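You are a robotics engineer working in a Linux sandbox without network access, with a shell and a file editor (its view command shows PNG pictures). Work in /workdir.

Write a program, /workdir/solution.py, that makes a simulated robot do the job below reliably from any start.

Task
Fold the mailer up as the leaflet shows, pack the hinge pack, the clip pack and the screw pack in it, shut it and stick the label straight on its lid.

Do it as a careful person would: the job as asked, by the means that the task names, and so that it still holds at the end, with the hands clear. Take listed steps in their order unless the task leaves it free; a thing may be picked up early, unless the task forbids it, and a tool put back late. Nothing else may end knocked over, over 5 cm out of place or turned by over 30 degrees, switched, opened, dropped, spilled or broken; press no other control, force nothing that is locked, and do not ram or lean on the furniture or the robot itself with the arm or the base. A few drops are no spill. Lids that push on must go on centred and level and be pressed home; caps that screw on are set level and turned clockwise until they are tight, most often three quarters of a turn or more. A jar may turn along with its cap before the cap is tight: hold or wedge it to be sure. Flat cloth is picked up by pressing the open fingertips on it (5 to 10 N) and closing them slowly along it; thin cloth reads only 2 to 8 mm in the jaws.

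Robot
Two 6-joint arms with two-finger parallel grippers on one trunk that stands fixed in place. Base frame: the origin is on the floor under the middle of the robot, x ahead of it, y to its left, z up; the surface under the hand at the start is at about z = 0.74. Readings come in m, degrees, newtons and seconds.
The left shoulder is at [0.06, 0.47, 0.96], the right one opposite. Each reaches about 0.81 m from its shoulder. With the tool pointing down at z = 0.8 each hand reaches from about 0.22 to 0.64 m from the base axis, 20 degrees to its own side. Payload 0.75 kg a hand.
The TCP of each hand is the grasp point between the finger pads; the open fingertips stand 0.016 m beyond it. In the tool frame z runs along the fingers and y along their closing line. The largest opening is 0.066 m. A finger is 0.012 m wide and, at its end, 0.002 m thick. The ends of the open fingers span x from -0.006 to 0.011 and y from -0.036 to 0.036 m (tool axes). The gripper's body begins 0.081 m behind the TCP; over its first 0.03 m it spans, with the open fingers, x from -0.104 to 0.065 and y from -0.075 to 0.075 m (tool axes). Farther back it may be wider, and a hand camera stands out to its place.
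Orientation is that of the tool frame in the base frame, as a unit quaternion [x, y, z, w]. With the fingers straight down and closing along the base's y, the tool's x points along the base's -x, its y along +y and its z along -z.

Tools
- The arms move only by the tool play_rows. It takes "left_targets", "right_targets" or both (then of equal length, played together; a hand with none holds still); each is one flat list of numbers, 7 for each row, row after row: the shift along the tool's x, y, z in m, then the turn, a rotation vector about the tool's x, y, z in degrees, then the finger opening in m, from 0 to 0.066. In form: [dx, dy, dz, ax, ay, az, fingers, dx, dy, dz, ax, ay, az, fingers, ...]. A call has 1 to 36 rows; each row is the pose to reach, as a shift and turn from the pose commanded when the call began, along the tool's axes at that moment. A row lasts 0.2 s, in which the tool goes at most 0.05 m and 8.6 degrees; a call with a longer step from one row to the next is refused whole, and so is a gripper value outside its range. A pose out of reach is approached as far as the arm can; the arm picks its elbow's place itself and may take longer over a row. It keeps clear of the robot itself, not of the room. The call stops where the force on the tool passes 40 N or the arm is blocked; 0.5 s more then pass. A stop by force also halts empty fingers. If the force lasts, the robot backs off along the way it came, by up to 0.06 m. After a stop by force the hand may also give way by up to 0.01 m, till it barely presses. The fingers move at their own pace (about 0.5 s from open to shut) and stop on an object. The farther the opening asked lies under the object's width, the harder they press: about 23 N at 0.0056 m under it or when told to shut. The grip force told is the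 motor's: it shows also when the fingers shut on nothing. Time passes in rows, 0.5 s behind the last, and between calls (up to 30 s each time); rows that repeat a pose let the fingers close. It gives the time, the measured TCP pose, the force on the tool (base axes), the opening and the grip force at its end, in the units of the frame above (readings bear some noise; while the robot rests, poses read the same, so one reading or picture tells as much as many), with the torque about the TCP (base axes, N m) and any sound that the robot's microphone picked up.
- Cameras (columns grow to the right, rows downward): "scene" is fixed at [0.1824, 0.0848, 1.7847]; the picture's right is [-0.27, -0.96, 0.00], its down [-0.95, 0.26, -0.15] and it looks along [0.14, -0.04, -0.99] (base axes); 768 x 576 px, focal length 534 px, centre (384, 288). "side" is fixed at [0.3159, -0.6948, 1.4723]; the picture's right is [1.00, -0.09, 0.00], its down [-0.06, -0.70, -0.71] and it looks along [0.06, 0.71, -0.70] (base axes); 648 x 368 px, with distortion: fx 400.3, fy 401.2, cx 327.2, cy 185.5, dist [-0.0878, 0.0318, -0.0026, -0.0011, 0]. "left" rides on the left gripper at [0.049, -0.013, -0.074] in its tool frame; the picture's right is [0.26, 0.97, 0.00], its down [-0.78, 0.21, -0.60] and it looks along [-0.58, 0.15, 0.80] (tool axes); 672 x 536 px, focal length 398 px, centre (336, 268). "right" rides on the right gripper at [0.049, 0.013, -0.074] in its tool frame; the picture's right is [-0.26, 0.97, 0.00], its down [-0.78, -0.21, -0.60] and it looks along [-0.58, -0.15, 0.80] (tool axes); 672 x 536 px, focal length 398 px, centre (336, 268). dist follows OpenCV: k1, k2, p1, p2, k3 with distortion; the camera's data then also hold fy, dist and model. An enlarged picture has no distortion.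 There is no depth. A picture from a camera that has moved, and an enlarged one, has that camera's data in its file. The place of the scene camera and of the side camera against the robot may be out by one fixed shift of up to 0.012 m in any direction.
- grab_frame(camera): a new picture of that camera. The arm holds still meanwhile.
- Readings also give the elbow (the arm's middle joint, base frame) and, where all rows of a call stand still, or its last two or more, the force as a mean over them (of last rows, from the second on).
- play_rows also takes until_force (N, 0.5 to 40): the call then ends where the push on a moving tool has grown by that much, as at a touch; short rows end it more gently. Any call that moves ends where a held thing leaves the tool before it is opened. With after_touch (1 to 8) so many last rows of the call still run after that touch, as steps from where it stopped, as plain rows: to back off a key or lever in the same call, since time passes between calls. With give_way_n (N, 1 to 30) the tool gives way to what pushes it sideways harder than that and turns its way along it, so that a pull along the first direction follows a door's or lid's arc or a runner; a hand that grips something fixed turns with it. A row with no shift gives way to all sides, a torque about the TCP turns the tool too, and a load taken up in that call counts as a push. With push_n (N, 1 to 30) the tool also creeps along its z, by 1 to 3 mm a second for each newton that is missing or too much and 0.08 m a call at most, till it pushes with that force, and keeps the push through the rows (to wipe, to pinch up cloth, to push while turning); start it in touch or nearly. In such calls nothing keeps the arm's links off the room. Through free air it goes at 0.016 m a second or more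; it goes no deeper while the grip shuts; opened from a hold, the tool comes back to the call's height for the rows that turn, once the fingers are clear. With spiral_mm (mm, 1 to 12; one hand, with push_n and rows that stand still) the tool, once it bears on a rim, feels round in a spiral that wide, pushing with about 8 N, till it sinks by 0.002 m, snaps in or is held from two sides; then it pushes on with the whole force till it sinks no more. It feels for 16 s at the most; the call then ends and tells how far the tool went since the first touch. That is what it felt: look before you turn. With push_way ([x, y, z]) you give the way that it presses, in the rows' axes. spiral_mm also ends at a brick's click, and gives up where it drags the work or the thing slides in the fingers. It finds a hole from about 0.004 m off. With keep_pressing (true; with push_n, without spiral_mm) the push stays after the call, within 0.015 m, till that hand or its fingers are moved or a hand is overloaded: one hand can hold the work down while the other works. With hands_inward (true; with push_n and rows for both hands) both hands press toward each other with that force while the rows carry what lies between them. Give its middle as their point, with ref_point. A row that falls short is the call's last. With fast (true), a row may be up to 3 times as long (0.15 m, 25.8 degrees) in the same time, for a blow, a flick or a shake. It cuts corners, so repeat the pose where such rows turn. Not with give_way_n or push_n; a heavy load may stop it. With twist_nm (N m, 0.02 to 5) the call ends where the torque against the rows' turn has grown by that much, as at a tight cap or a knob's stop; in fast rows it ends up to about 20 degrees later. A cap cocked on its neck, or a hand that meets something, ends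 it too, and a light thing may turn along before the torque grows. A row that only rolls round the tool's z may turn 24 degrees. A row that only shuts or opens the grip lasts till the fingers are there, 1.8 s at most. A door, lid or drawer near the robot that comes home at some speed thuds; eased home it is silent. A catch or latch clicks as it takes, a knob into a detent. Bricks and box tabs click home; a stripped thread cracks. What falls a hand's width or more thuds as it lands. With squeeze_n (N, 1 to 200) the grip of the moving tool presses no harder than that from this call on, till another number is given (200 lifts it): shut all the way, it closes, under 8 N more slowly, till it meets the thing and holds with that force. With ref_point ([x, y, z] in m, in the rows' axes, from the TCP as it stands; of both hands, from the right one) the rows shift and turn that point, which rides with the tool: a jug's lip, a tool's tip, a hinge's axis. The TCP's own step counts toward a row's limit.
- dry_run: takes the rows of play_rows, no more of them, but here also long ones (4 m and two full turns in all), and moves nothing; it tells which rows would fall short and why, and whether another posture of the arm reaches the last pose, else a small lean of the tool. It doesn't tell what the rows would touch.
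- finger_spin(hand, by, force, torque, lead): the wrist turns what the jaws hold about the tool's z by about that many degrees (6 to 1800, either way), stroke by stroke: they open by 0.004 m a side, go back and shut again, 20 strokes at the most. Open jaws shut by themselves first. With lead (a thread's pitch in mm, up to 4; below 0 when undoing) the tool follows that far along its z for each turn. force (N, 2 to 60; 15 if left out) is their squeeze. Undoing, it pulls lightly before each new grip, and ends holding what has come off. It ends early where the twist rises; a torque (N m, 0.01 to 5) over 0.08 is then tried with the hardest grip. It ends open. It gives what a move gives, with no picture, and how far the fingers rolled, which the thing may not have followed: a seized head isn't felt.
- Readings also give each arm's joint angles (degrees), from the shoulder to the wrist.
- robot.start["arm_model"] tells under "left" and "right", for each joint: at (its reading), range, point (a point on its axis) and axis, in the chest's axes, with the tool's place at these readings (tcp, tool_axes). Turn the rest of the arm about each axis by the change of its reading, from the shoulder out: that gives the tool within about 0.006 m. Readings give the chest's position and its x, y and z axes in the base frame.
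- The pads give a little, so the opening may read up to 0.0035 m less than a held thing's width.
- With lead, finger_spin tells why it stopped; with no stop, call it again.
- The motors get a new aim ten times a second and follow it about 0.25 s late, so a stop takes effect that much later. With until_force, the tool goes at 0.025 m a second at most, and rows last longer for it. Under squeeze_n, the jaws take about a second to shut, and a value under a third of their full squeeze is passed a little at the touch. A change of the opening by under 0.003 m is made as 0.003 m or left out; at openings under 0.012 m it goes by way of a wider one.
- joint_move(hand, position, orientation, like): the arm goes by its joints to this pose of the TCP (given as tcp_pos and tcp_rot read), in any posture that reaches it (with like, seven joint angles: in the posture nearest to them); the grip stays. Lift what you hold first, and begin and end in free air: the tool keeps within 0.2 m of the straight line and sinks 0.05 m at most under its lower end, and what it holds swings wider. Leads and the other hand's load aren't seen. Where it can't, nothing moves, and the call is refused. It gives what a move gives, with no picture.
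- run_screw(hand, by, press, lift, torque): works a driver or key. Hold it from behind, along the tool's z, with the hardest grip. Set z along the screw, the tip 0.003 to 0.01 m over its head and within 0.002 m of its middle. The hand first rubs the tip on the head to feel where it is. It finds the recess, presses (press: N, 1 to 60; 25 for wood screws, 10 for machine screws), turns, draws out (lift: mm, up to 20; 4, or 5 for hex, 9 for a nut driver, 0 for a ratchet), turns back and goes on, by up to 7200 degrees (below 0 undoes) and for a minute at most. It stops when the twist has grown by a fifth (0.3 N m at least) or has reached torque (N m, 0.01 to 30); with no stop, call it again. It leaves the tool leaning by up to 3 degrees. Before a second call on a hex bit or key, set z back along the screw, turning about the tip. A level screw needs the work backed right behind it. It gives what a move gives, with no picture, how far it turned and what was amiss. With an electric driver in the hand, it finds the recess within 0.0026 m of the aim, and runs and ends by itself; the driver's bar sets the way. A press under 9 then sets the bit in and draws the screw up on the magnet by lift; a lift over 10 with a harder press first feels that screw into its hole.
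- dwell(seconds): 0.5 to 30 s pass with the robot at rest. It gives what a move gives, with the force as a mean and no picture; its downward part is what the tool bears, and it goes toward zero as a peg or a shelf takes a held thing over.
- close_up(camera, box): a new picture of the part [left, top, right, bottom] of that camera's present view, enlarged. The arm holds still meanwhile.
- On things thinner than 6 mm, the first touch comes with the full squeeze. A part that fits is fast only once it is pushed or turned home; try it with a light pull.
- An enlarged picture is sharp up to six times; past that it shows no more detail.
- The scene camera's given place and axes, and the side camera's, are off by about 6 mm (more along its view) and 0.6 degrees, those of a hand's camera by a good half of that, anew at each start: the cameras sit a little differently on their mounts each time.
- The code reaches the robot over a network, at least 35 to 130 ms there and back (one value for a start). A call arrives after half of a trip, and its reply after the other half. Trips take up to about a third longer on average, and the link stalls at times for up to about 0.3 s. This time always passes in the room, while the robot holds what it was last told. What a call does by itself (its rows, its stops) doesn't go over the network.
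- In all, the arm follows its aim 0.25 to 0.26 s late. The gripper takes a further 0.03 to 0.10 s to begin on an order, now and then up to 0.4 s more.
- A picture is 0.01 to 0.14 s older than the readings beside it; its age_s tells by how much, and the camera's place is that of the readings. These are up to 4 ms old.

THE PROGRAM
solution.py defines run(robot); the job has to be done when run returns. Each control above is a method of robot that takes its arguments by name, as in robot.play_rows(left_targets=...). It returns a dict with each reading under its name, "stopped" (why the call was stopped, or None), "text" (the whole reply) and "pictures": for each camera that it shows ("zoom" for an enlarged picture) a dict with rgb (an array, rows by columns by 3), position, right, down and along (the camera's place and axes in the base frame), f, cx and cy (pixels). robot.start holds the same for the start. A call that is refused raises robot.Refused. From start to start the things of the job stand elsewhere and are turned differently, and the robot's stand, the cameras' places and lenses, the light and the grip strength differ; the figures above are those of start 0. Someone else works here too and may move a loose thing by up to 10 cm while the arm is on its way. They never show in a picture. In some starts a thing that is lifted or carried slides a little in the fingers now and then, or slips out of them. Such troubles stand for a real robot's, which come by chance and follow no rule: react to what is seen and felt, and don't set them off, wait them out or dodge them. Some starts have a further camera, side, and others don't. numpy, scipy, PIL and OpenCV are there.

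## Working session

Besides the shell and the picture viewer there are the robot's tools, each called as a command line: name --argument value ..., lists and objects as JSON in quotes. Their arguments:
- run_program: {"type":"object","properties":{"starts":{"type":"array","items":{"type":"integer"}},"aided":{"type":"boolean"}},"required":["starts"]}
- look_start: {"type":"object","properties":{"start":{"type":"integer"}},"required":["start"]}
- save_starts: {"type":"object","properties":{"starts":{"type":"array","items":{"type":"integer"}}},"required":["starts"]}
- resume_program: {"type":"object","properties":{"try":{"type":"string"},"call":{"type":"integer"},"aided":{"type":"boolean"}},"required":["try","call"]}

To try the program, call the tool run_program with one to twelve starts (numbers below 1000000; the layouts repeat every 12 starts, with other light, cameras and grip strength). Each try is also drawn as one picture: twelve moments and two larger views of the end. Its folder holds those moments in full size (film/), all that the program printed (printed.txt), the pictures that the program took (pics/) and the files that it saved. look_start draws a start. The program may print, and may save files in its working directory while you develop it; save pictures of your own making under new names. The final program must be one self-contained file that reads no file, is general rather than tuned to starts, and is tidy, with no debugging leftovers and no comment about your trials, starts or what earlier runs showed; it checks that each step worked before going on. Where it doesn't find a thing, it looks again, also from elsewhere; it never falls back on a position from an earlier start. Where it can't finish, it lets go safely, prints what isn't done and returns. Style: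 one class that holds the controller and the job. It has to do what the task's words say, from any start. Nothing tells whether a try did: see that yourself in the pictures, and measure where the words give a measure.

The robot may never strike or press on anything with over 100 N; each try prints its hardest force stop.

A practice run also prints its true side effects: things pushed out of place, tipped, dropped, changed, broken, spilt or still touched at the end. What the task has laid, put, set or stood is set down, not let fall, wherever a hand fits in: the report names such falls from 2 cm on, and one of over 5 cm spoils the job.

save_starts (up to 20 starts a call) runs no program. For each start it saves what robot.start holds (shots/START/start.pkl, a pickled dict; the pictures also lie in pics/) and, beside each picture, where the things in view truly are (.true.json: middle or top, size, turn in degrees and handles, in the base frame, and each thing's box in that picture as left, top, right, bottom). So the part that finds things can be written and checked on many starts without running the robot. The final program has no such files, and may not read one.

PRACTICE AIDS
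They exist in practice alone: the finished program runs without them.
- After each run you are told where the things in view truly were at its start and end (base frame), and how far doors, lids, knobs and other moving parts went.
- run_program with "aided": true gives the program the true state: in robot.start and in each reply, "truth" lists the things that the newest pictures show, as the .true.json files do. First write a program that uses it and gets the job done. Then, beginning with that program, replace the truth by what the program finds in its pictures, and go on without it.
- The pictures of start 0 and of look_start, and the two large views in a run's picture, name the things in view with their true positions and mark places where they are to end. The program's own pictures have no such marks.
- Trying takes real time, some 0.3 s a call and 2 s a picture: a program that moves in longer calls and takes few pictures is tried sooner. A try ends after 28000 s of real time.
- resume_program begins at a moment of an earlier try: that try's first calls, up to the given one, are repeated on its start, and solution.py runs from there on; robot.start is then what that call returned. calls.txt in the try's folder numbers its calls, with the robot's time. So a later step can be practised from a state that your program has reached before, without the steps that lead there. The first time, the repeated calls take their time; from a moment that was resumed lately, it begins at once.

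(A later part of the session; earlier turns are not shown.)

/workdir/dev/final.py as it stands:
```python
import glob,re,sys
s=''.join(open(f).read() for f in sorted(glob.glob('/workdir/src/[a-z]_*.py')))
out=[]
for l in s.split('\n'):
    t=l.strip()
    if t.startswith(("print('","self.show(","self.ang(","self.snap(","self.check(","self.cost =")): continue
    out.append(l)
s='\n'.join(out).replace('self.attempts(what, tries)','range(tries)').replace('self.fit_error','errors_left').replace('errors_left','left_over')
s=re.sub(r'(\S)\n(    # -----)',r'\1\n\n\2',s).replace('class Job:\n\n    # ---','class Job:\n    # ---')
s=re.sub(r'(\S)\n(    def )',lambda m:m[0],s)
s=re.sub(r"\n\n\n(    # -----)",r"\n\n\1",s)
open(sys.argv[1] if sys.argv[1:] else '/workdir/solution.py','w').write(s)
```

```bash
cd /workdir && sed -n '/seeing the blank\|calibrat/,$p' tmp/final.py | head -0; awk '/# ------/{n++} n==2' tmp/final.py
```

```text
    # ------------------------------------------------------------------ cameras and calibration
    def scene_view(self, middle=None, width=None):
        """A picture of the scene camera; with a middle (base frame), enlarged to that width there."""
        if middle is None:
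            view = View(self.call("grab_frame", camera="scene")["pictures"]["scene"], self.cast["scene"])
        else:
            size = A(self.scene.rgb.shape[1::-1])
            half = size / 2 * min(1, width * self.scene.f / norm(middle - self.scene.place) / size[0])
            at = np.clip(self.scene.pixel(middle), half, size - half)
            box = [int(v) for v in (*(at - half), *(at + half))]
            view = View(self.call("close_up", camera="scene", box=box)["pictures"]["zoom"], self.cast["scene"])
        view.told = view.place, view.axes
        view.place, view.axes = view.place + self.scene_fix[:3], rotation(self.scene_fix[3:]) @ view.axes
        return view

    def hand_view(self, h):
        view = View(self.call("grab_frame", camera=h)["pictures"][h], self.cast[h])
        place, tool = self.reading(h)
        view.hand, view.joints = h, self.joints(h)
        view.seat = (view.place - place) @ tool, tool.T @ view.axes
        return self.seat(view)

    def seat(self, view, own=False):
        """Puts a hand camera where it truly is, in the base frame or in that of its own fingertips."""
        place, tool = (np.zeros(3), np.eye(3)) if own else self.true_pose(view.hand, view.joints)
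        mount = self.mount[view.hand]
        view.place, view.axes = place + tool @ (view.seat[0] + mount[:3]), tool @ rotation(mount[3:]) @ view.seat[1]
        return view

    def looks(self, h, *vantages):
        """Views in which to seek a thing: the scene camera's, then also a hand's, with that hand over each vantage."""
        yield self.scene_view()
        for vantage in vantages:
            self.fly(**{h: (self.local([*vantage, self.table + 220]), pointing(-self.yaw, 85), 66)})
            yield self.scene_view()
            yield self.hand_view(h)

    def plan_view(self, view, height, pitch=3.0):
        """The picture as a map of a level plane; gives it with the base coordinates of its pixels."""
        grid = np.stack([*np.meshgrid(np.arange(100, 800, pitch), np.arange(-600, 650, pitch), indexing="ij")], -1)
        at = view.pixel(np.dstack([grid, np.full(grid.shape[:2], height)])).astype(np.float32) - 0.5
        return cv2.remap(view.soft, at[..., 0], at[..., 1], cv2.INTER_LINEAR), grid

    def colour_cast(self, view):
        """The tint that light and camera give to the grey table, which is the least warm thing about the work place."""
        colours, grid = self.plan_view(view, self.table, 6.0)
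        colours = colours[(abs(grid - [430, 0]) < [170, 520]).all(-1) & (colours.min(2) > 30)]
        tints = colours / colours.mean(1, keepdims=True)
        coolest = tints[np.argsort(tints[:, 0] - tints[:, 2])[:len(tints) // 2]]
        return np.median(coolest, 0) if len(coolest) else 1

    @staticmethod
    def cardness(rgb):
        """From 0 to 1: how much a colour looks like brown card."""
        r, g, b = np.moveaxis(rgb, -1, 0)
        warmth, hue = (r - b) / (r + b + 10), (g - b) / (np.maximum(r - b, 0) + 3)
        return np.clip((warmth - 0.08) / 0.08, 0, 1) * (warmth < 0.62) * (hue > 0.25) * (hue < 1.0)

    def seek_blank(self, view):
        """Seeks the flat blank anywhere on the table; gives its frame as (x, y, yaw), or None."""
        colours, grid = self.plan_view(view, self.table + 3, 4.0)
        card = cv2.copyMakeBorder(self.cardness(colours).astype(np.float32) - 0.5,
                                  *[72] * 4, cv2.BORDER_CONSTANT, value=-0.5)
        best = (-1,)
        for yaw in range(0, 360, 3):
            shape = np.zeros((145, 145), np.uint8)
            corners = (OUTLINE @ turn("z", yaw)[:2, :2].T / 4 + 72)[:, ::-1]
            cv2.fillPoly(shape, [np.round(corners * 16).astype(np.int32)], 1, shift=4)
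            pattern = 2.0 * shape - cv2.dilate(shape, np.ones((9, 9), np.uint8))
            _, score, _, (j, i) = cv2.minMaxLoc(cv2.matchTemplate(card, pattern.astype(np.float32), cv2.TM_CCORR))
            best = max(best, (2 * score / abs(pattern).sum(), *grid[i, j], yaw))
        return A(best[1:]) if best[0] > 0.55 else None

    def blank_marks(self, view, frame, table, reach, hidden=None):
        """Edge points of the flat blank as a picture shows them: which, at what pixel, normal and weight."""
        axes = turn("z", frame[2])
        points, outward = EDGE @ axes.T + [frame[0], frame[1], table], EDGE_OUT @ axes.T
        brown = view.soft[..., 0] - view.soft[..., 2]
        at, normal, fall = view.edges(brown, points, np.cross([0, 0, 1], outward), outward, reach, hidden)
        good = (fall > 0.25 * np.percentile(brown, 85)) & ((points - view.place) @ view.axes[:, 2] > 20)
        good &= ~EDGE_SLOT | (reach <= 8)
        facing = ((view.place - points) * outward).sum(1) / norm(view.place - points) > 0.15
        return good, at[good], normal[good], np.where(facing, 0.3, 1.0)[good]

    @staticmethod
    def blank_misfit(view, frame, table, marks):
        good, at, normal, weight = marks
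        points = EDGE[good] @ turn("z", frame[2]).T + [frame[0], frame[1], table]
        return weight * ((view.pixel(points) - at) * normal).sum(1)

    def find_blank(self):
        """Sets the mailer's frame from the scene camera's view of the flat blank; gives that view."""
        self.park(*HANDS)
        frames = map(self.seek_blank, self.looks("left", (400, 570), (260, 200), (260, 0)))
        frame = next((frame for frame in frames if frame is not None), None)
        if frame is None:
            raise Trouble("the blank is not to be seen")
        self.park(*HANDS)
        view = self.scene_view(A([*frame[:2], self.table]) + turn("z", frame[2]) @ [0, 50, 0], 660)
        for reach in (16, 8, 4, 3):
            marks = self.blank_marks(view, frame, self.table, reach)
            frame = least_squares(lambda x: self.blank_misfit(view, x, self.table, marks), frame,
                                  loss="cauchy", f_scale=reach / 6).x
        self.origin, self.yaw = A([*frame[:2], self.table]), wrap(frame[2])
        return view

    @staticmethod
    def finger_points(opening, back):
        """Corners of both fingers so far behind their ends: [finger, inner or outer, -x or +x side]."""
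        half, thick, slope_in, slope_out, slope_low, slope_high = FINGER
        back = A(back, float)[:, None, None, None]
        x = A([-half, half]) + back * A([-slope_low, slope_high])
        y = A([-1, 1])[:, None, None] * (opening / 2 + A([[0], [thick]]) + back * A([[slope_in], [slope_out]]))
        return np.stack(np.broadcast_arrays(x, y, -back), -1)

    def finger_edges(self, opening):
        """Points, directions and outward ways of the fingers' outline as their own camera sees it."""
        c = self.finger_points(opening, np.r_[0, np.linspace(3, 28, 12)])
        points, along, outward = [], [], []
        for k in (0, 1):
            for line, out in ((c[1:, k, 1, 1], c[1:, k, 1, 1] - c[1:, k, 0, 0]),
                              (c[1:, k, 0, 0], c[1:, k, 0, 0] - c[1:, k, 1, 1]),
                              (np.linspace(*c[0, k, 0], 12)[2:-2], A([[0, 1 - 2 * k, 1.0]] * 8))):
                points += [line]
                along += [np.gradient(line, axis=0)]
                outward += [0.1 * out]
        return map(np.vstack, (points, along, outward))

    def finger_mask(self, view, margin):
        """The part of a hand camera's picture that its open fingers hide."""
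        mask = np.zeros(view.rgb.shape[:2], np.uint8)
        self.seat(view, own=True)
        corners = self.finger_points(66, [0, 55])
        for k in (0, 1):
            hull = cv2.convexHull(view.pixel(corners[:, k].reshape(-1, 3)).clip(-9999, 9999).astype(np.int32))
            cv2.fillConvexPoly(mask, hull, 1)
        self.seat(view)
        return cv2.dilate(mask, np.ones((2 * margin + 1,) * 2, np.uint8))

    def finger_marks(self, views, reach):
        view = self.seat(views[0], own=True)
        dark = -np.mean([v.soft[..., 0] for v in views], 0)
        at, normal, fall = view.edges(dark, *self.finger_edges(66), reach)
        return at, normal * (fall > 8)[:, None]

    def finger_misfit(self, view, marks):
        points = next(self.finger_edges(66))
        return ((self.seat(view, own=True).pixel(points) - marks[0]) * marks[1]).sum(1)

    def survey(self):
        """Pictures of the blank by both hand cameras."""
        views = []
        for h in HANDS:
            for pose in SURVEY:
                place, tool = posed(h, pose[3:], *pose[:3])
                self.fly(**{h: (self.local([*HOME, TABLE] + turn("z", -90) @ place),
                                turn("z", -90 - self.yaw) @ tool, 66)})
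                self.call("dwell", seconds=0.5)
                views.append(self.hand_view(h))
            self.park(h)
        return views

    def fit_mount(self, views):
        """Fits a hand camera's place to the outline of its fingers; gives their edge marks."""
        h = views[0].hand

        def misfit(mount):
            self.mount[h] = mount
            return np.r_[self.finger_misfit(views[0], marks), mount / ARM_SPREAD[15:]]

        for reach in (30, 15, 6, 3):
            marks = self.finger_marks(views, reach)
            self.mount[h] = least_squares(misfit, self.mount[h], loss="cauchy", f_scale=max(1, reach / 6)).x
        return self.finger_marks(views, 3)

    def calibrate(self, views):
        """Fits the errors of the arms, the camera mounts and the blank's frame to the hand cameras' pictures."""
        own = {h: [v for v in views if v.hand == h] for h in HANDS}
        fingers = {h: self.fit_mount(own[h]) for h in HANDS}
        hidden = {h: self.finger_mask(own[h][0], 7) for h in HANDS}
        spread = np.r_[12, 12, 1, 1.5, ARM_SPREAD, ARM_SPREAD]
        narrow = spread * np.r_[[1] * 4, [*[1] * 6, *[0.2] * 9, *[1] * 6] * 2]      # while the marks are still rough
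        prior = np.r_[self.origin[:2], self.yaw, TABLE, np.zeros(42)]
        x = np.concatenate([prior[:4]] + [part[h] for h in HANDS
                                          for part in (self.zero, self.shift, self.wrist, self.mount)])

        def adopt(x):
            for h, errors in zip(HANDS, x[4:].reshape(2, -1)):
                self.zero[h], self.shift[h], self.wrist[h], self.mount[h] = np.split(errors, [6, 9, 15])

        def misfits(x):
            adopt(x)
            return ([3 * self.finger_misfit(own[h][0], fingers[h]) for h in HANDS]
                    + [self.blank_misfit(self.seat(v), x[:3], x[3], m) for v, m in zip(views, marks)])

        for reach in (60, 40, 24, 14, 8, 5, 4):
            adopt(x)
            marks = [self.blank_marks(self.seat(v), x[:3], x[3], reach, hidden[v.hand]) for v in views]
            scale, leeway = max(reach / 5, 1), spread if reach < 20 else narrow
            for _ in range(4):
                error = np.concatenate(misfits(x))
                slope = A([(np.concatenate(misfits(x + 0.01 * e)) - error) / 0.01 for e in np.eye(len(x))]).T
                weight = 1 / (1 + (error / scale) ** 2) / (4 * scale) ** 2
                x = x - np.linalg.solve(slope.T * weight @ slope + np.diag(leeway ** -2.0),
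                                        slope.T @ (weight * error) + (x - prior) / leeway ** 2)
        errors = [abs(e) for e in misfits(x)[2:]]
        self.table, self.origin, self.yaw = x[3], x[[0, 1, 3]], wrap(x[2])
        return all(sum((e < 2).sum() for e, v in zip(errors, views) if v.hand == h) > 400 for h in HANDS)

    def fix_scene(self, view):
        """Shifts and turns the scene camera so that it sees the blank where the hands do."""
        frame, (place, axes), x = [*self.origin[:2], self.yaw], view.told, self.scene_fix

        def misfit(x):
            view.place, view.axes = place + x[:3], rotation(x[3:]) @ axes
            return np.r_[self.blank_misfit(view, frame, self.table, marks), 4 * x / [8, 8, 9, 0.5, 0.5, 0.5]]

        for reach in (45, 20, 8, 4, 3):
            marks = self.blank_marks(view, frame, self.table, reach)
            x = least_squares(misfit, x, loss="soft_l1", f_scale=max(1, reach / 6)).x
            misfit(x)
        self.scene_fix = x
```

```bash
cd /workdir && awk '/# ------/{n++} n==4||n==5' tmp/final.py
```

```text
    # ------------------------------------------------------------------ placing the blank
    def press(self, force, inward=0, height=30, **poses):
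        """Comes down on (place, tool axes[, opening]) and keeps pressing there."""
        self.fly(**{h: (p[0] + height * UP, p[1], p[2] if len(p) > 2 else 0) for h, p in poses.items()})
        self.play({h: self.path(h, [(p[0] + [0, 0, 8],)], 13) for h, p in poses.items()})
        self.settle(*poses)
        self.play({h: self.path(h, [(p[0],), (None, None, None, inward - force * UP)]) for h, p in poses.items()})
        for _ in range(3):
            sunk = {h: self.lag(h)[2] for h in poses if self.lag(h)[2] < -2.5}
            if not sunk:
                return
            if any(self.pose(h)[0][2] < poses[h][0][2] - 12 for h in sunk):
                break
            self.play({h: self.path(h, [(self.aim(h)[0] + [0, 0, depth],)]) for h, depth in sunk.items()})
        raise Trouble("a hand finds nothing to press on")

    def release(self, *hands, up=30):
        """Takes the push off and lifts the hands.

        On a wall's top the fingers part, as they may have caught the card; on the floor they may stand in a slot."""
        openings = {h: max(10 * (self.aim(h)[0][2] > 15), self.grip[h]) for h in hands}
        self.play({h: self.path(h, [(None, None, None, 0 * UP), (None, None, openings[h]), (None,),
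                                    (self.aim(h)[0] + up * UP,)], 15) for h in hands})

    def fingertip_for(self, h, track):
        """The steepest tool axes with which a hand can follow these places over the table, or None."""
        if self.world(track)[:, 0].min() < 270:
            return None
        tools = (pointing(55 * SIDE[h] - self.yaw, pitch, 30 * SIDE[h]) for pitch in (85, 72, 60))
        return next((tool for tool in tools if all(self.easy(h, place, tool) for place in track)), None)

    def plan_drag(self):
        """Tracks and tool axes for two fingertips that drag the flat blank a stretch towards its home."""
        middle, rest = A([0, 62, 0.0]), wrap(-90 - self.yaw)
        spots = A([(x, y, 3) for x in range(-200, 201, 20) for y in range(-90, 241, 20)
                   if depth_in(OUTLINE, (x, y)) > 16 and all(depth_in(slot, (x, y)) < -20 for slot in SLOTS)])
        for most, farthest in ((65, 150), (45, 150), (30, 100), (15, 80), (0, 50)):
            angle = np.clip(rest, -most, most)
            goal = [*HOME, 0] + turn("z", -90) @ middle - [55 * min(1, abs(rest - angle) / 20), 0, -self.table]
            shift = self.local(goal) - middle
            shift *= min(1, farthest / (norm(shift) + 1e-6))
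            tracks = np.stack([middle + u * shift + (spots - middle) @ turn("z", u * angle).T
                               for u in np.linspace(0, 1, 5)], 1)
            options = [[(track, tool) for track in tracks
                        for tool in [self.fingertip_for(h, track)] if tool is not None] for h in HANDS]
            pairs = sorted(product(*options), key=lambda pair: (
                abs(norm(pair[0][0][0] - pair[1][0][0]) - 240) + 0.5 * norm(pair[0][0][0] + pair[1][0][0] - 2 * middle)
                + 400 * (pair[0][1][2, 2] + pair[1][1][2, 2])))
            for (left, left_tool), (right, right_tool) in pairs:
                if (self.world(left) - self.world(right))[:, 1].min() > 110 and all(
                        clearance(a + HAND @ left_tool.T, b, right_tool) > 32 for a, b in zip(left, right)):
                    return {"left": (left, left_tool), "right": (right, right_tool)}
        raise Trouble("the blank is out of reach")

    def drag(self, tracks, force=12):
        """Presses fingertips on the card and slides it along their tracks."""
        self.press(force, **{h: (track[0], tool) for h, (track, tool) in tracks.items()})
        count = int(max(norm(np.diff(track, axis=0)).max() for track, _ in tracks.values()) / 10) + 1
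        plans = {}
        for h, (track, _) in tracks.items():
            track = track - track[0] + self.aim(h)[0]
            places = np.vstack([np.linspace(a, b, count + 1)[1:] for a, b in zip(track, track[1:])])
            ways = np.repeat(np.diff(track, axis=0), count, 0)
            pushes = 0.3 * force * ways / (norm(ways)[:, None] + 2) - [0, 0, force]
            plans[h] = self.path(h, [(place, None, None, push) for place, push in zip(places, pushes)])
        self.play(plans)
        for _ in range(3):
            lags = {h: self.lag(h) * [1, 1, 0] for h in tracks if norm(self.lag(h)[:2]) > 3}
            more = {h: min(force / 7, 0.8 * norm(lag) / self.give(h, unit(lag))) * unit(lag) for h, lag in lags.items()}
            if more:
                self.play({h: self.path(h, [(None, None, None, self.push[h] - more[h]), (None,)]) for h in more})
        self.release(*tracks)

    def end_spot(self, h):
        """Where, and with what tool axes, shut fingers can drag their own end of the mailer.

        On a rolled wall the fingers stand side by side: one under the other would dig into its top. On the floor
        they keep well away from the slots."""
        if self.folds["inner", SIDE[h]] > 80:
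            return posed(h, (86, -28, 61), 180, 28)
        return self.floor_spot(h, 62, 71)

    def floor_spot(self, h, x=78, pitch=78):
        """A place on the floor at the hand's own end, and tool axes; farther in once that end is being folded."""
        if max(self.folds[name, SIDE[h]] for name in ("outer", *EARS)) > 30:
            x, pitch = 45, 78
        place, tool = posed(h, (x, -14, 3), 180, pitch, -90)
        return place, turn("x", 6) @ tool

    def press_top(self, h):
        """Presses on the top of the rolled wall at the hand's own end."""
        self.press(16, inward=[-1.3 * SIDE[h], 0, 0], **{h: (*self.end_spot(h), 30)})

    def hold_end(self, h):
        """Holds the mailer down at the hand's own end: by its floor, astride a rolled wall where there is room.

        Once it is packed, it is held by that wall's top."""
        if self.folds["inner", SIDE[h]] <= 80 or abs(self.origin[1]) > 70:
            self.press(18, **{h: self.floor_spot(h)})
        elif any(map(self.in_mailer, self.packs)):
            self.press_top(h)
        else:
            place, tool = posed(h, (103, -14, 3), 180, 90, -90)
            self.press(20, height=75, **{h: (place, turn("x", 6) @ tool, 60)})

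    def bring(self, goal):
        """Slides the mailer till it lies square at that place; it takes two hands to turn it or once it is packed."""
        for _ in range(4):
            shift, angle = self.local([*goal, self.table]), wrap(-90 - self.yaw)
            if norm(shift) < 14 and abs(angle) < 5.5:
                return
            if abs(angle) > 4 or any(map(self.in_mailer, self.packs)):
                spots, angle = {h: self.end_spot(h) for h in HANDS}, np.clip(angle, -25, 25)
            else:
                h = "left" if self.origin[1] + goal[1] > 30 else "right"
                spots, angle = {h: posed(h, (15, -12, 3), 150, 84, -120)}, 0
            self.drag({h: (A([u * shift + turn("z", u * angle) @ place for u in (0, 0.5, 1)]),
                           turn("z", angle) @ tool) for h, (place, tool) in spots.items()})
            carried = {name: self.local(self.packs[name][0]) for name in self.packs if self.in_mailer(name)}
            self.origin, self.yaw = self.world(shift), self.yaw + angle
            self.packs.update({name: (self.world(foot), self.packs[name][1] + angle, self.packs[name][2])
                               for name, foot in carried.items()})
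            self.look()

    def at_home(self):
        return norm(self.origin[:2] - HOME) < 9 and abs(wrap(self.yaw + 90)) < 3

    def get_ready(self):
        """Calibrates hands and cameras on the flat blank and brings it before the robot, lid away."""
        self.find_blank()
        for _ in range(5):
            before, at_home = self.world(OUTLINE @ np.eye(2, 3)), self.at_home()
            views = self.survey()
            view = self.find_blank()
            if norm(self.world(OUTLINE @ np.eye(2, 3)) - before).max() > 3:
                continue
            good = self.calibrate(views)
            self.fix_scene(view)
            if good and at_home:
                return
            for _ in range(10):
                if self.at_home():
                    break
                self.venture(lambda: self.drag(self.plan_drag()))
                self.find_blank()
        raise Trouble("the blank could not be placed and measured")

    # ------------------------------------------------------------------ ways of folding
    def give(self, h, way):
        """How many mm the fingertips yield to each newton along that way."""
        axes, points, tip, _ = chain(h, self.goal[h])
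        levers = np.cross(axes, tip - points) @ turn("z", self.yaw) @ way
        return (levers ** 2 / STIFFNESS).sum() / 1000

    def swing(self, h, stops, within=1.5, most=5):
        """Follows stops along a flap's arc, then pushes on along it till the fingertips are at the last one."""
        self.go(h, *stops, step=10)
        way, push, more = unit(stops[-1][0] - stops[-2][0]), self.push[h], 0
        for _ in range(5):
            short = -self.lag(h) @ way
            if abs(short) < within or not -1.5 < more < most:
                break
            more = np.clip(more + 0.8 * short / self.give(h, way), -1.5, most)
            self.go(h, (None, None, None, push + more * way), (None,))

    def stroke(self, h, panel, keys, angle, push=1):
        """The stop of a stroke at that angle of the panel's crease."""
        keys = A(keys, float)
        x, y, z, azimuth, pitch, roll, opening, force = (np.interp(angle, keys[:, 0], column) for column in keys.T[1:])
        point, tool = posed(h, (x, y, z), azimuth, pitch, roll)
        axes, shift, _ = panels({**self.folds, panel: angle})[panel]
        across = tool[:, 1] * np.sign(tool[2, 1])
        return axes @ point + shift + opening / 2 * across, tool, opening, push * force * axes[:, 2]

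    def fold(self, h, panel, keys, start, end, step=5):
        """Takes a panel from its rest to that angle, holds it while the crease sets and lets it spring back."""
        self.swing(h, [self.stroke(h, panel, keys, a, np.clip((a - start) / 30, 0, 1))
                       for a in np.linspace(start, end, 2 + int((end - start) / step))])
        self.call("dwell", seconds=9)
        rest = SET * end
        self.go(h, *[self.stroke(h, panel, keys, a, max(0, a - rest) / (end - rest))
                     for a in np.arange(end, rest - 15, -8)], step=15)
        self.folds[panel] = rest
        if panel in ("front", "back") and end > 140:        # the flat ears were bent back on the side walls
            self.folds.update({(panel + " ear", side): -20.0 for side in (-1, 1)})

    def push_over(self, h, panel, keys, end, lead, step=5):
        """Folds a panel with shut fingers that come up behind it from `lead` away."""
        start = self.folds[panel] - 4
        place, tool, _, push = self.stroke(h, panel, keys, start)
        place = place - lead * unit(push)
        self.fly(**{h: (place - 70 * tool[:, 2], tool, 0)})
        self.go(h, (place,), step=20)
        self.settle(h, within=2.5)
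        self.fold(h, panel, keys, start, end, step)
        self.back_off(h, 70)

    def crank(self, h, edge, tool, radius, angle, force, lift, aside=0):
        """Lifts a flat flap by its edge: the lower pad is pushed against it and takes it along on its arc.

        Tells how much higher than planned the pad got."""
        across = tool[:, 1] * np.sign(tool[2, 1])
        edge, inward = edge + 33 * across, unit(across * [1, 1, 0])
        self.fly(**{h: (edge - 9 * inward + 30 * UP, tool, 66)})
        self.go(h, (edge - 9 * inward + 6 * UP,), step=13)
        self.settle(h, within=1.2)
        self.go(h, (edge - 8 * inward,), (None, None, None, -4 * UP), step=3)
        foot = edge + self.lag(h)[2] * UP
        self.go(h, *[(foot - 8 * (1 - u) * inward, None, None, 3 * u * inward - 1.5 * UP)
                     for u in (0.25, 0.5, 0.75, 1)])
        if self.lag(h) @ inward < -3:       # the tip has stuck on the table
            self.go(h, (foot + UP, None, None, 2 * inward), (None,), (foot,))
        self.go(h, (None, None, None, 3 * inward - 5 * UP), (None,))
        self.go(h, (None, None, None, force * (inward + aside) - 4 * UP), (None, None, None, force * (inward + aside)))
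        met, top, stops = self.lag(h) @ inward, np.radians(angle), []
        if met > 9:
            raise Trouble("the finger missed a flap's edge")
        for a in np.r_[1.5 / radius, np.linspace(3 / radius, top, int(radius * top / 2.5))]:
            radial, along = np.cos(a) * inward - np.sin(a) * UP, np.cos(a) * UP + np.sin(a) * inward
            stops.append((foot + (max(met, 0) + radius) * inward - radius * radial, None, None,
                          force * min(1, 1.75 - 1.2 * a / top) * (radial + aside) + lift * min(4 * a, 1) * along))
        self.swing(h, stops, within=3, most=2.5)
        beyond = self.lag(h)[2]
        self.go(h, (None, None, None, 0 * UP), (self.aim(h)[0] * UP + (edge - 9 * inward) * [1, 1, 0],), step=15)
        return beyond

    def slip_under(self, h, place, tool, length):
        """Feels for the table and takes the lower finger that far inward under a raised edge, to that place."""
        start = place + [length * SIDE[h], 0, 0]
        self.fly(**{h: (start + [7 * SIDE[h], 0, 21], tool, 66)})
        self.go(h, (start + 7 * UP,), step=15)
        self.settle(h, within=1.5)
        self.go(h, (start,), (None, None, None, -3 * UP), step=4)
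        clear = (self.lag(h)[2] + 2) * UP       # a tip that rubs on the table digs in
        self.go(h, (start + clear, None, None, 0 * UP), (place + clear, None, None, [-SIDE[h], 0, 0]), step=4)

    def back_off(self, h, length=60):
        """Draws a hand back along its fingers."""
        place, tool = self.aim(h)
        self.go(h, (None, None, None, 0 * UP), (place - length * tool[:, 2],))
```

```bash
cd /workdir && awk '/# ------/{n++} n==7||n==8' tmp/final.py
```

```text
    # ------------------------------------------------------------------ the packs
    def find_pack(self, view, name):
        """Where a view shows a pack: its foot in the base frame, its yaw and its size as it lies; or None."""
        channel, least, (length, width, height), _ = PACKS[name]
        own = view.soft[..., channel]
        mask = (own - np.delete(view.soft, channel, 2).max(2)) / (own + 20) > least
        mask = cv2.morphologyEx(mask.astype(np.uint8), cv2.MORPH_CLOSE, np.ones((7, 7), np.uint8))
        ways, found = A([turn("z", angle)[:2, 0] for angle in range(0, 360, 10)]).T, []
        for blob in cv2.findContours(mask, cv2.RETR_EXTERNAL, cv2.CHAIN_APPROX_SIMPLE)[0]:
            pixels = cv2.convexHull(blob)[:, 0] + 0.5
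            outline = view.point(pixels, self.table + height)
            middle, area = outline.mean(0), cv2.contourArea(outline[:, :2].astype(np.float32))
            ahead = (middle - view.place) @ view.axes[:, 2] > 0
            if not (ahead and 0.25 < area / (length * width) < 3 and 170 < middle[0] < 760 and abs(middle[1]) < 640):
                continue
            scale = norm(middle - view.place) / view.f
            lidward = unit(view.pixel(middle + turn("z", self.yaw)[:, 1]) - view.pixel(middle)) @ ways > 0.1
            slack = np.where(lidward & self.over_floor(middle), 0, np.inf)      # the lid may hide its far end
            for size, yaw in product(A([(length, width, height), (length, height, width)]), (0, 60, 120)):
                def misfit(x):
                    corners = (CUBE * size) @ turn("z", x[2]).T + [x[0], x[1], self.table]
                    return scale * np.minimum(slack, (view.pixel(corners) @ ways).max(0) - (pixels @ ways).max(0) - 0.5)
                fit = least_squares(misfit, [*middle[:2], yaw], loss="cauchy", f_scale=1.5, max_nfev=30)
                found.append((fit.cost + 25 * (size[2] > height), A([*fit.x[:2], self.table]), fit.x[2], size))
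        return min(found, key=lambda f: f[0])[1:] if found else None

    def locate(self, name):
        """Notes where a pack lies, by the scene camera or else by the left hand's from several places."""
        for view in self.looks("left", (400, 570), (430, 150), (300, 300), (430, 400), (280, 500), (330, 0)):
            seen = self.find_pack(view, name)
            if seen and not view.hand:
                seen = self.find_pack(self.scene_view(seen[0], 300), name)
            if seen:
                self.packs[name] = seen
                return
        raise Trouble(f"the {name} is not to be seen")

    def still_there(self, h, name, place, tool):
        """Brings a hand over a place on a pack and measures the pack from there; tells whether it lay as expected."""
        foot, yaw, _ = self.packs[name]
        self.fly(**{h: (place + 62 * UP + 12 * tool[:, 0], tool, 66)})
        self.call("dwell", seconds=0.5)
        seen = self.find_pack(self.hand_view(h), name)
        if seen is None:
            raise Trouble(f"the {name} is not where it was")
        self.packs[name] = seen
        return norm(seen[0] - foot) < 14 and abs(wrap(seen[1] - yaw, 180)) < 20

    def pack_top(self, name):
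        """Points on a pack's top, in the base frame."""
        foot, yaw, size = self.packs[name]
        return foot + (PACK_TOP * size) @ turn("z", yaw).T

    def in_the_way(self, name, shift=0, margin=0):
        """Whether a pack would hinder the folding, once it is shifted so."""
        top = (self.pack_top(name) + shift)[:, None, :2]
        return (abs(top - WORK_AREAS[:, 0]) < WORK_AREAS[:, 1] + margin).all(-1).any()

    def over_floor(self, place):
        return (abs(self.local(place)[:2]) < [90, 54]).all()

    def in_mailer(self, name):
        return self.over_floor(self.packs[name][0])

    def stowed(self, name):
        """Whether a pack lies at its place in the mailer and leaves room for wings and tuck flap."""
        top = self.local(self.pack_top(name))[:, :2]
        return (abs(top - [0, 14]) < [82, 50]).all() and abs(top[:, 0].mean() - PACKS[name][3][0]) < 14

    def plan_slide(self, h, name):
        """Track and tool axes for a fingertip that slides a pack: in the mailer to its place, else to a free spot."""
        def effort(track):
            crowding = [max(0, 62 - norm(points - place).min()) for place in track[1:]]
            return norm(track[-1] - start) + 2 * sum(crowding) + 6 * crowding[-1]

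        foot, _, size = self.packs[name]
        start, points = self.local(foot) + size * UP, self.obstacles(h, name)
        if self.in_mailer(name):
            track = np.linspace(start, [*PACKS[name][3], start[2]], 3) + 3 * UP
        else:
            spots = A(list(product(range(300, 561, 20), range(290, 471, 20), [self.table])))
            track = min((np.linspace(start, self.local(spot) + size * UP, 3 + int(norm(spot - foot) / 20))
                         for spot in spots if not self.in_the_way(name, spot - foot, 12)), key=effort)
        tools = [pointing(azimuth - self.yaw, pitch, 180) for pitch in (78, 62) for azimuth in (-35, 0, -70, 35, -105)]
        return track, max(tools, key=lambda tool: min(
            min(20, clearance(points, place, tool)) - 30 * (not self.easy(h, place, tool)) for place in track))

    def slide_pack(self, h, name):
        """Slides a pack with a fingertip on its top; the mailer is held if the pack lies in it."""
        if self.in_mailer(name):
            self.hold_end(OTHER[h])
            self.drag({h: self.plan_slide(h, name)}, 6)
            self.release(OTHER[h])
            return
        track, tool = self.plan_slide(h, name)
        if not self.still_there(h, name, track[0] - 10 * UP, tool):
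            raise Trouble(f"the {name} has been moved")
        self.drag({h: self.plan_slide(h, name)}, 6)

    def make_room(self):
        """Slides packs aside that lie where the mailer's left end is to be folded."""
        self.todo = "making room"
        for _ in range(8):
            for name in PACKS:
                self.locate(name)
            hindering = [name for name in PACKS if self.in_the_way(name)]
            if not hindering:
                break
            self.venture(lambda: self.slide_pack("left", max(hindering, key=lambda name: self.packs[name][0][1])))
            self.park("left")

    def grasp_for(self, h, name):
        """Fingertip place and tool axes with which a hand can take a pack by its long sides, or None."""
        foot, yaw, size = self.packs[name]
        place, points = self.local(foot) + (size[2] - 11 + 3 * self.in_mailer(name)) * UP, self.obstacles(h, name)

        def ease(tool):
            joints = [self.solve(h, place + way, tool) for way in (0, 62 * UP + 12 * tool[:, 0])]
            if any(q is None for q in joints):
                return -1
            return min(12, clearance(points, place, tool, size[1] + 20),
                       *(min(q[2] - 20, q[4] - 10, 175 - abs(q[5])) for q in joints))

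        tools = (pointing(yaw - self.yaw + flip, pitch, 180) for pitch in (72, 81, 62) for flip in (0, 180))
        tool = max(tools, key=ease)
        return (place, tool) if ease(tool) > 3 else None

    def holding(self, h, name):
        if abs(self.opening(h) + 1.5 - self.packs[name][2][1]) > 5:
            raise Trouble(f"the {name} is not in the fingers")

    def close_in(self, h, name):
        """Brings a hand over a pack and checks its place from there; gives the grasp, or None if there is none."""
        for _ in range(4):
            grasp = self.grasp_for(h, name)
            if grasp is None or self.still_there(h, name, *grasp):
                return self.grasp_for(h, name)
        raise Trouble(f"the {name} keeps moving")

    def take_pack(self, h, name, place, tool):
        """Grips a pack gently and lifts it clear."""
        self.fly(**{h: (place + 26 * UP, tool, self.packs[name][2][1] + 20)})
        self.settle(h, within=1.5)
        self.go(h, (place,), step=10)
        if self.lag(h)[2] > 4:
            raise Trouble(f"a finger came down on the {name}")
        self.go(h, (None, None, 0), (None,), (None,), squeeze_n=12)
        self.holding(h, name)
        self.go(h, (place + (34 + 42 * self.in_mailer(name)) * UP,), step=12)
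        self.holding(h, name)

    def carry_pack(self, h, name):
        """Carries a pack to beside the mailer, where the hand has room to turn."""
        rows = self.route(h, A([270 * SIDE[h], -45, 55]), pointing(90, 88, 180), 0, name)
        joints = [self.goal[h]] + [row[0] for row in rows]
        self.play({h: [(a + (b - a) * k / 3, 0, 0 * UP) for a, b in zip(joints, joints[1:]) for k in (1, 2, 3)]})
        self.holding(h, name)

    def put_pack(self, h, name):
        """Sets a pack down at its place in the mailer, the hand leaning off the side wall."""
        (x, y), size = PACKS[name][3], self.packs[name][2]
        place, tool = A([x, y, size[2] - 8 + abs(x) / 12]), turn("y", -x / 4) @ pointing(90, 72, 180)
        above = place + 68 * UP + [0, -16, 0]
        self.go(h, ([180 * SIDE[h], -40, above[2] + 6], pointing(90, 82, 180)), step=20)
        self.holding(h, name)
        self.check_place()
        self.go(h, (above, tool), step=20)
        self.holding(h, name)
        self.go(h, (place + 24 * UP,), step=15)
        self.holding(h, name)
        self.settle(h, within=1.2)
        self.go(h, (place,), (None, None, None, -3 * UP), step=6)
        self.holding(h, name)
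        self.go(h, (None, None, size[1] + 6, 0 * UP), (None,))
        self.go(h, (place - 25 * tool[:, 2],), (above + 15 * UP,), step=12)

    def set_down(self, h):
        """Lowers what a hand may hold till it bears on something."""
        while self.grip[h] == 0 and self.opening(h) > 10 and self.aim(h)[0][2] > 9 and self.lag(h)[2] < 5:
            self.go(h, (self.aim(h)[0] - 6 * UP,))

    def stow(self, h, name):
        """Puts a pack into the mailer, or slides it if the fingers have no room round it."""
        self.laid.discard(name)
        self.locate(name)
        grasp = self.close_in(h, name)
        if grasp is None:
            self.slide_pack(h, name)
        else:
            try:
                self.take_pack(h, name, *grasp)
                self.carry_pack(h, name)
                self.put_pack(h, name)
            except Trouble:
                self.set_down(h)
                raise
        self.laid.add(name)

    # ------------------------------------------------------------------ the lid
    def crease_wing(self, h, angle):
        """Pushes a wing over while the other hand, astride the front wall, presses on the floor."""
        holder, stops = OTHER[h], []
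        for y, z, pitch in ((-62, 85, 72), (-61, 28, 75), (-65, 13, 86), (-66, 3, 90)):
            place, tool = posed(holder, (0, y, z), 90, pitch, 82)
            stops.append((place, turn("y", 7 * SIDE[holder]) @ tool, 56))
        self.fly(**{holder: stops[0]})
        self.settle(holder, within=3)
        self.go(holder, *stops[1:3], step=15)
        self.settle(holder, within=1.5)
        self.go(holder, stops[3], (None, None, None, -22 * UP), step=6)
        self.push_over(h, ("wing", SIDE[h]), WING, angle, 14, 7)
        self.go(holder, (None, None, None, 0 * UP), *stops[2::-1], step=15)

    def crease_tuck(self, h, angle):
        """Clamps the tuck flap by its corner and turns it about its crease."""
        def stop(angle, opening, back=0):
            axes, shift, _ = panels({**self.folds, "tuck": angle})["tuck"]
            place, tool = posed(h, (52, 238, 1.5), 208, 0, -90)
            return axes @ (place - back * tool[:, 2]) + shift, axes @ tool, opening

        start, rest = self.folds["tuck"], SET * angle
        self.fly(**{h: stop(start, 36, 60)})
        self.go(h, stop(start, 36), step=20)
        self.settle(h, within=1.5)
        self.go(h, stop(start, 0), (None,), squeeze_n=12)
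        self.go(h, *[(*stop(a, 0), [0, 0.8, 0]) for a in np.linspace(start, angle, 20)[1:]])
        self.call("dwell", seconds=4)
        self.go(h, *[(*stop(a, 0), 0 * UP) for a in np.linspace(angle, rest, 8)[1:]])
        self.go(h, stop(rest, 26), (None,), stop(rest, 26, 60))
        self.folds["tuck"] = rest

    def shut_stops(self, h, keys):
        stops = []
        for lid, y, pitch, opening, push_y, push_z in keys:
            tool = turn("y", 14 * SIDE[h]) @ pointing(90, pitch, -90 * SIDE[h])
            far = spot({"back": 91, "lid": lid - 1}, "lid", -8 * SIDE[h], y, 0)
            stops.append((far - opening / 2 * tool[:, 1] * np.sign(tool[1, 1]), tool, opening, A([0, push_y, push_z])))
        return stops

    def pinch_stop(self, h, lid, tuck):
        """The stop at which the fingertips hold lid and tuck flap at these angles."""
        folds = {"back": 91, "lid": lid - 1, "tuck": tuck}
        _, y, z = spot(folds, "lid", 0, 176, 0) - spot(folds, "tuck", 0, 254, 0)
        pitch = 92 - np.degrees(np.arctan2(z, y))
        return self.shut_stops(h, [(lid, 176, pitch, min(66, np.hypot(y, z)), -0.2, -0.3 - (lid - 46) / 12)])[0]

    def tuck_in(self, h, most):
        """Tips the lid forward and pinches the tuck flap in, to that angle, as it nears the front wall.

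        Till then the other hand holds the mailer by its side wall's top, in front of the wing."""
        holder, tipped = OTHER[h], self.folds["lid"] > 35
        self.press(16, inward=[-1.3 * SIDE[holder], 0, 0], **{holder: (*posed(holder, (90, -32, 61), 180, 24), 28)})
        stops = self.shut_stops(h, STRADDLE[1:2] if tipped else TIP_LID)
        self.fly(**{h: (stops[0][0] + 55 * UP, *stops[0][1:3])})
        self.go(h, stops[0], step=20)
        for stop in stops[1:]:
            self.go(h, stop, step=8)
            if self.lag(h)[2] > 14:
                raise Trouble("the lid does not go down")
        if not tipped:
            self.call("dwell", seconds=8)
        self.go(h, *self.shut_stops(h, STRADDLE[2:] if tipped else STRADDLE), step=12)
        for tuck in np.linspace(72, most, 8):
            place, tool, opening, push = self.pinch_stop(h, 47, tuck)
            self.go(h, (place, tool, None, push), (place, tool, opening), squeeze_n=20)
        self.go(h, self.pinch_stop(h, 54, most), self.pinch_stop(h, 61, most), step=5)
        self.release(holder, up=8)
        self.back_off(holder)
        self.go(h, self.pinch_stop(h, 66, most - 3), self.pinch_stop(h, 70, most - 10), step=5)

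    def shut_lid(self, h, attempt):
        """Gets the tuck flap behind the front wall and presses the lid home."""
        stops = self.shut_stops(h, PRESS_LID)
        if self.folds["lid"] < 68:
            self.tuck_in(h, 128 + 4 * attempt)
        else:
            stops = stops[2:]
            self.fly(**{h: (stops[0][0] + 50 * UP, *stops[0][1:3])})
        self.go(h, *stops, step=5)
        self.call("dwell", seconds=8)
        self.release(h, up=50)
        self.folds.update(LID_STATES[-1])

    def look_aside(self, panel, y, z, pitch):
        """Measures a crease from the left side, as a view from above does not show how high its panel stands."""
        self.fly(left=(*posed("left", (190, y, z), 180, pitch), 66))
        self.call("dwell", seconds=0.5)
        frame = self.origin, self.yaw
        self.fit(self.hand_view("left"), [panel])
        self.origin, self.yaw = frame
        return self.folds[panel]

    def lid_is_shut(self):
        self.folds.update(LID_STATES[-1])
        self.look_aside("lid", -25, 135, 55)
        self.look()
        return self.folds["lid"] > 82
```

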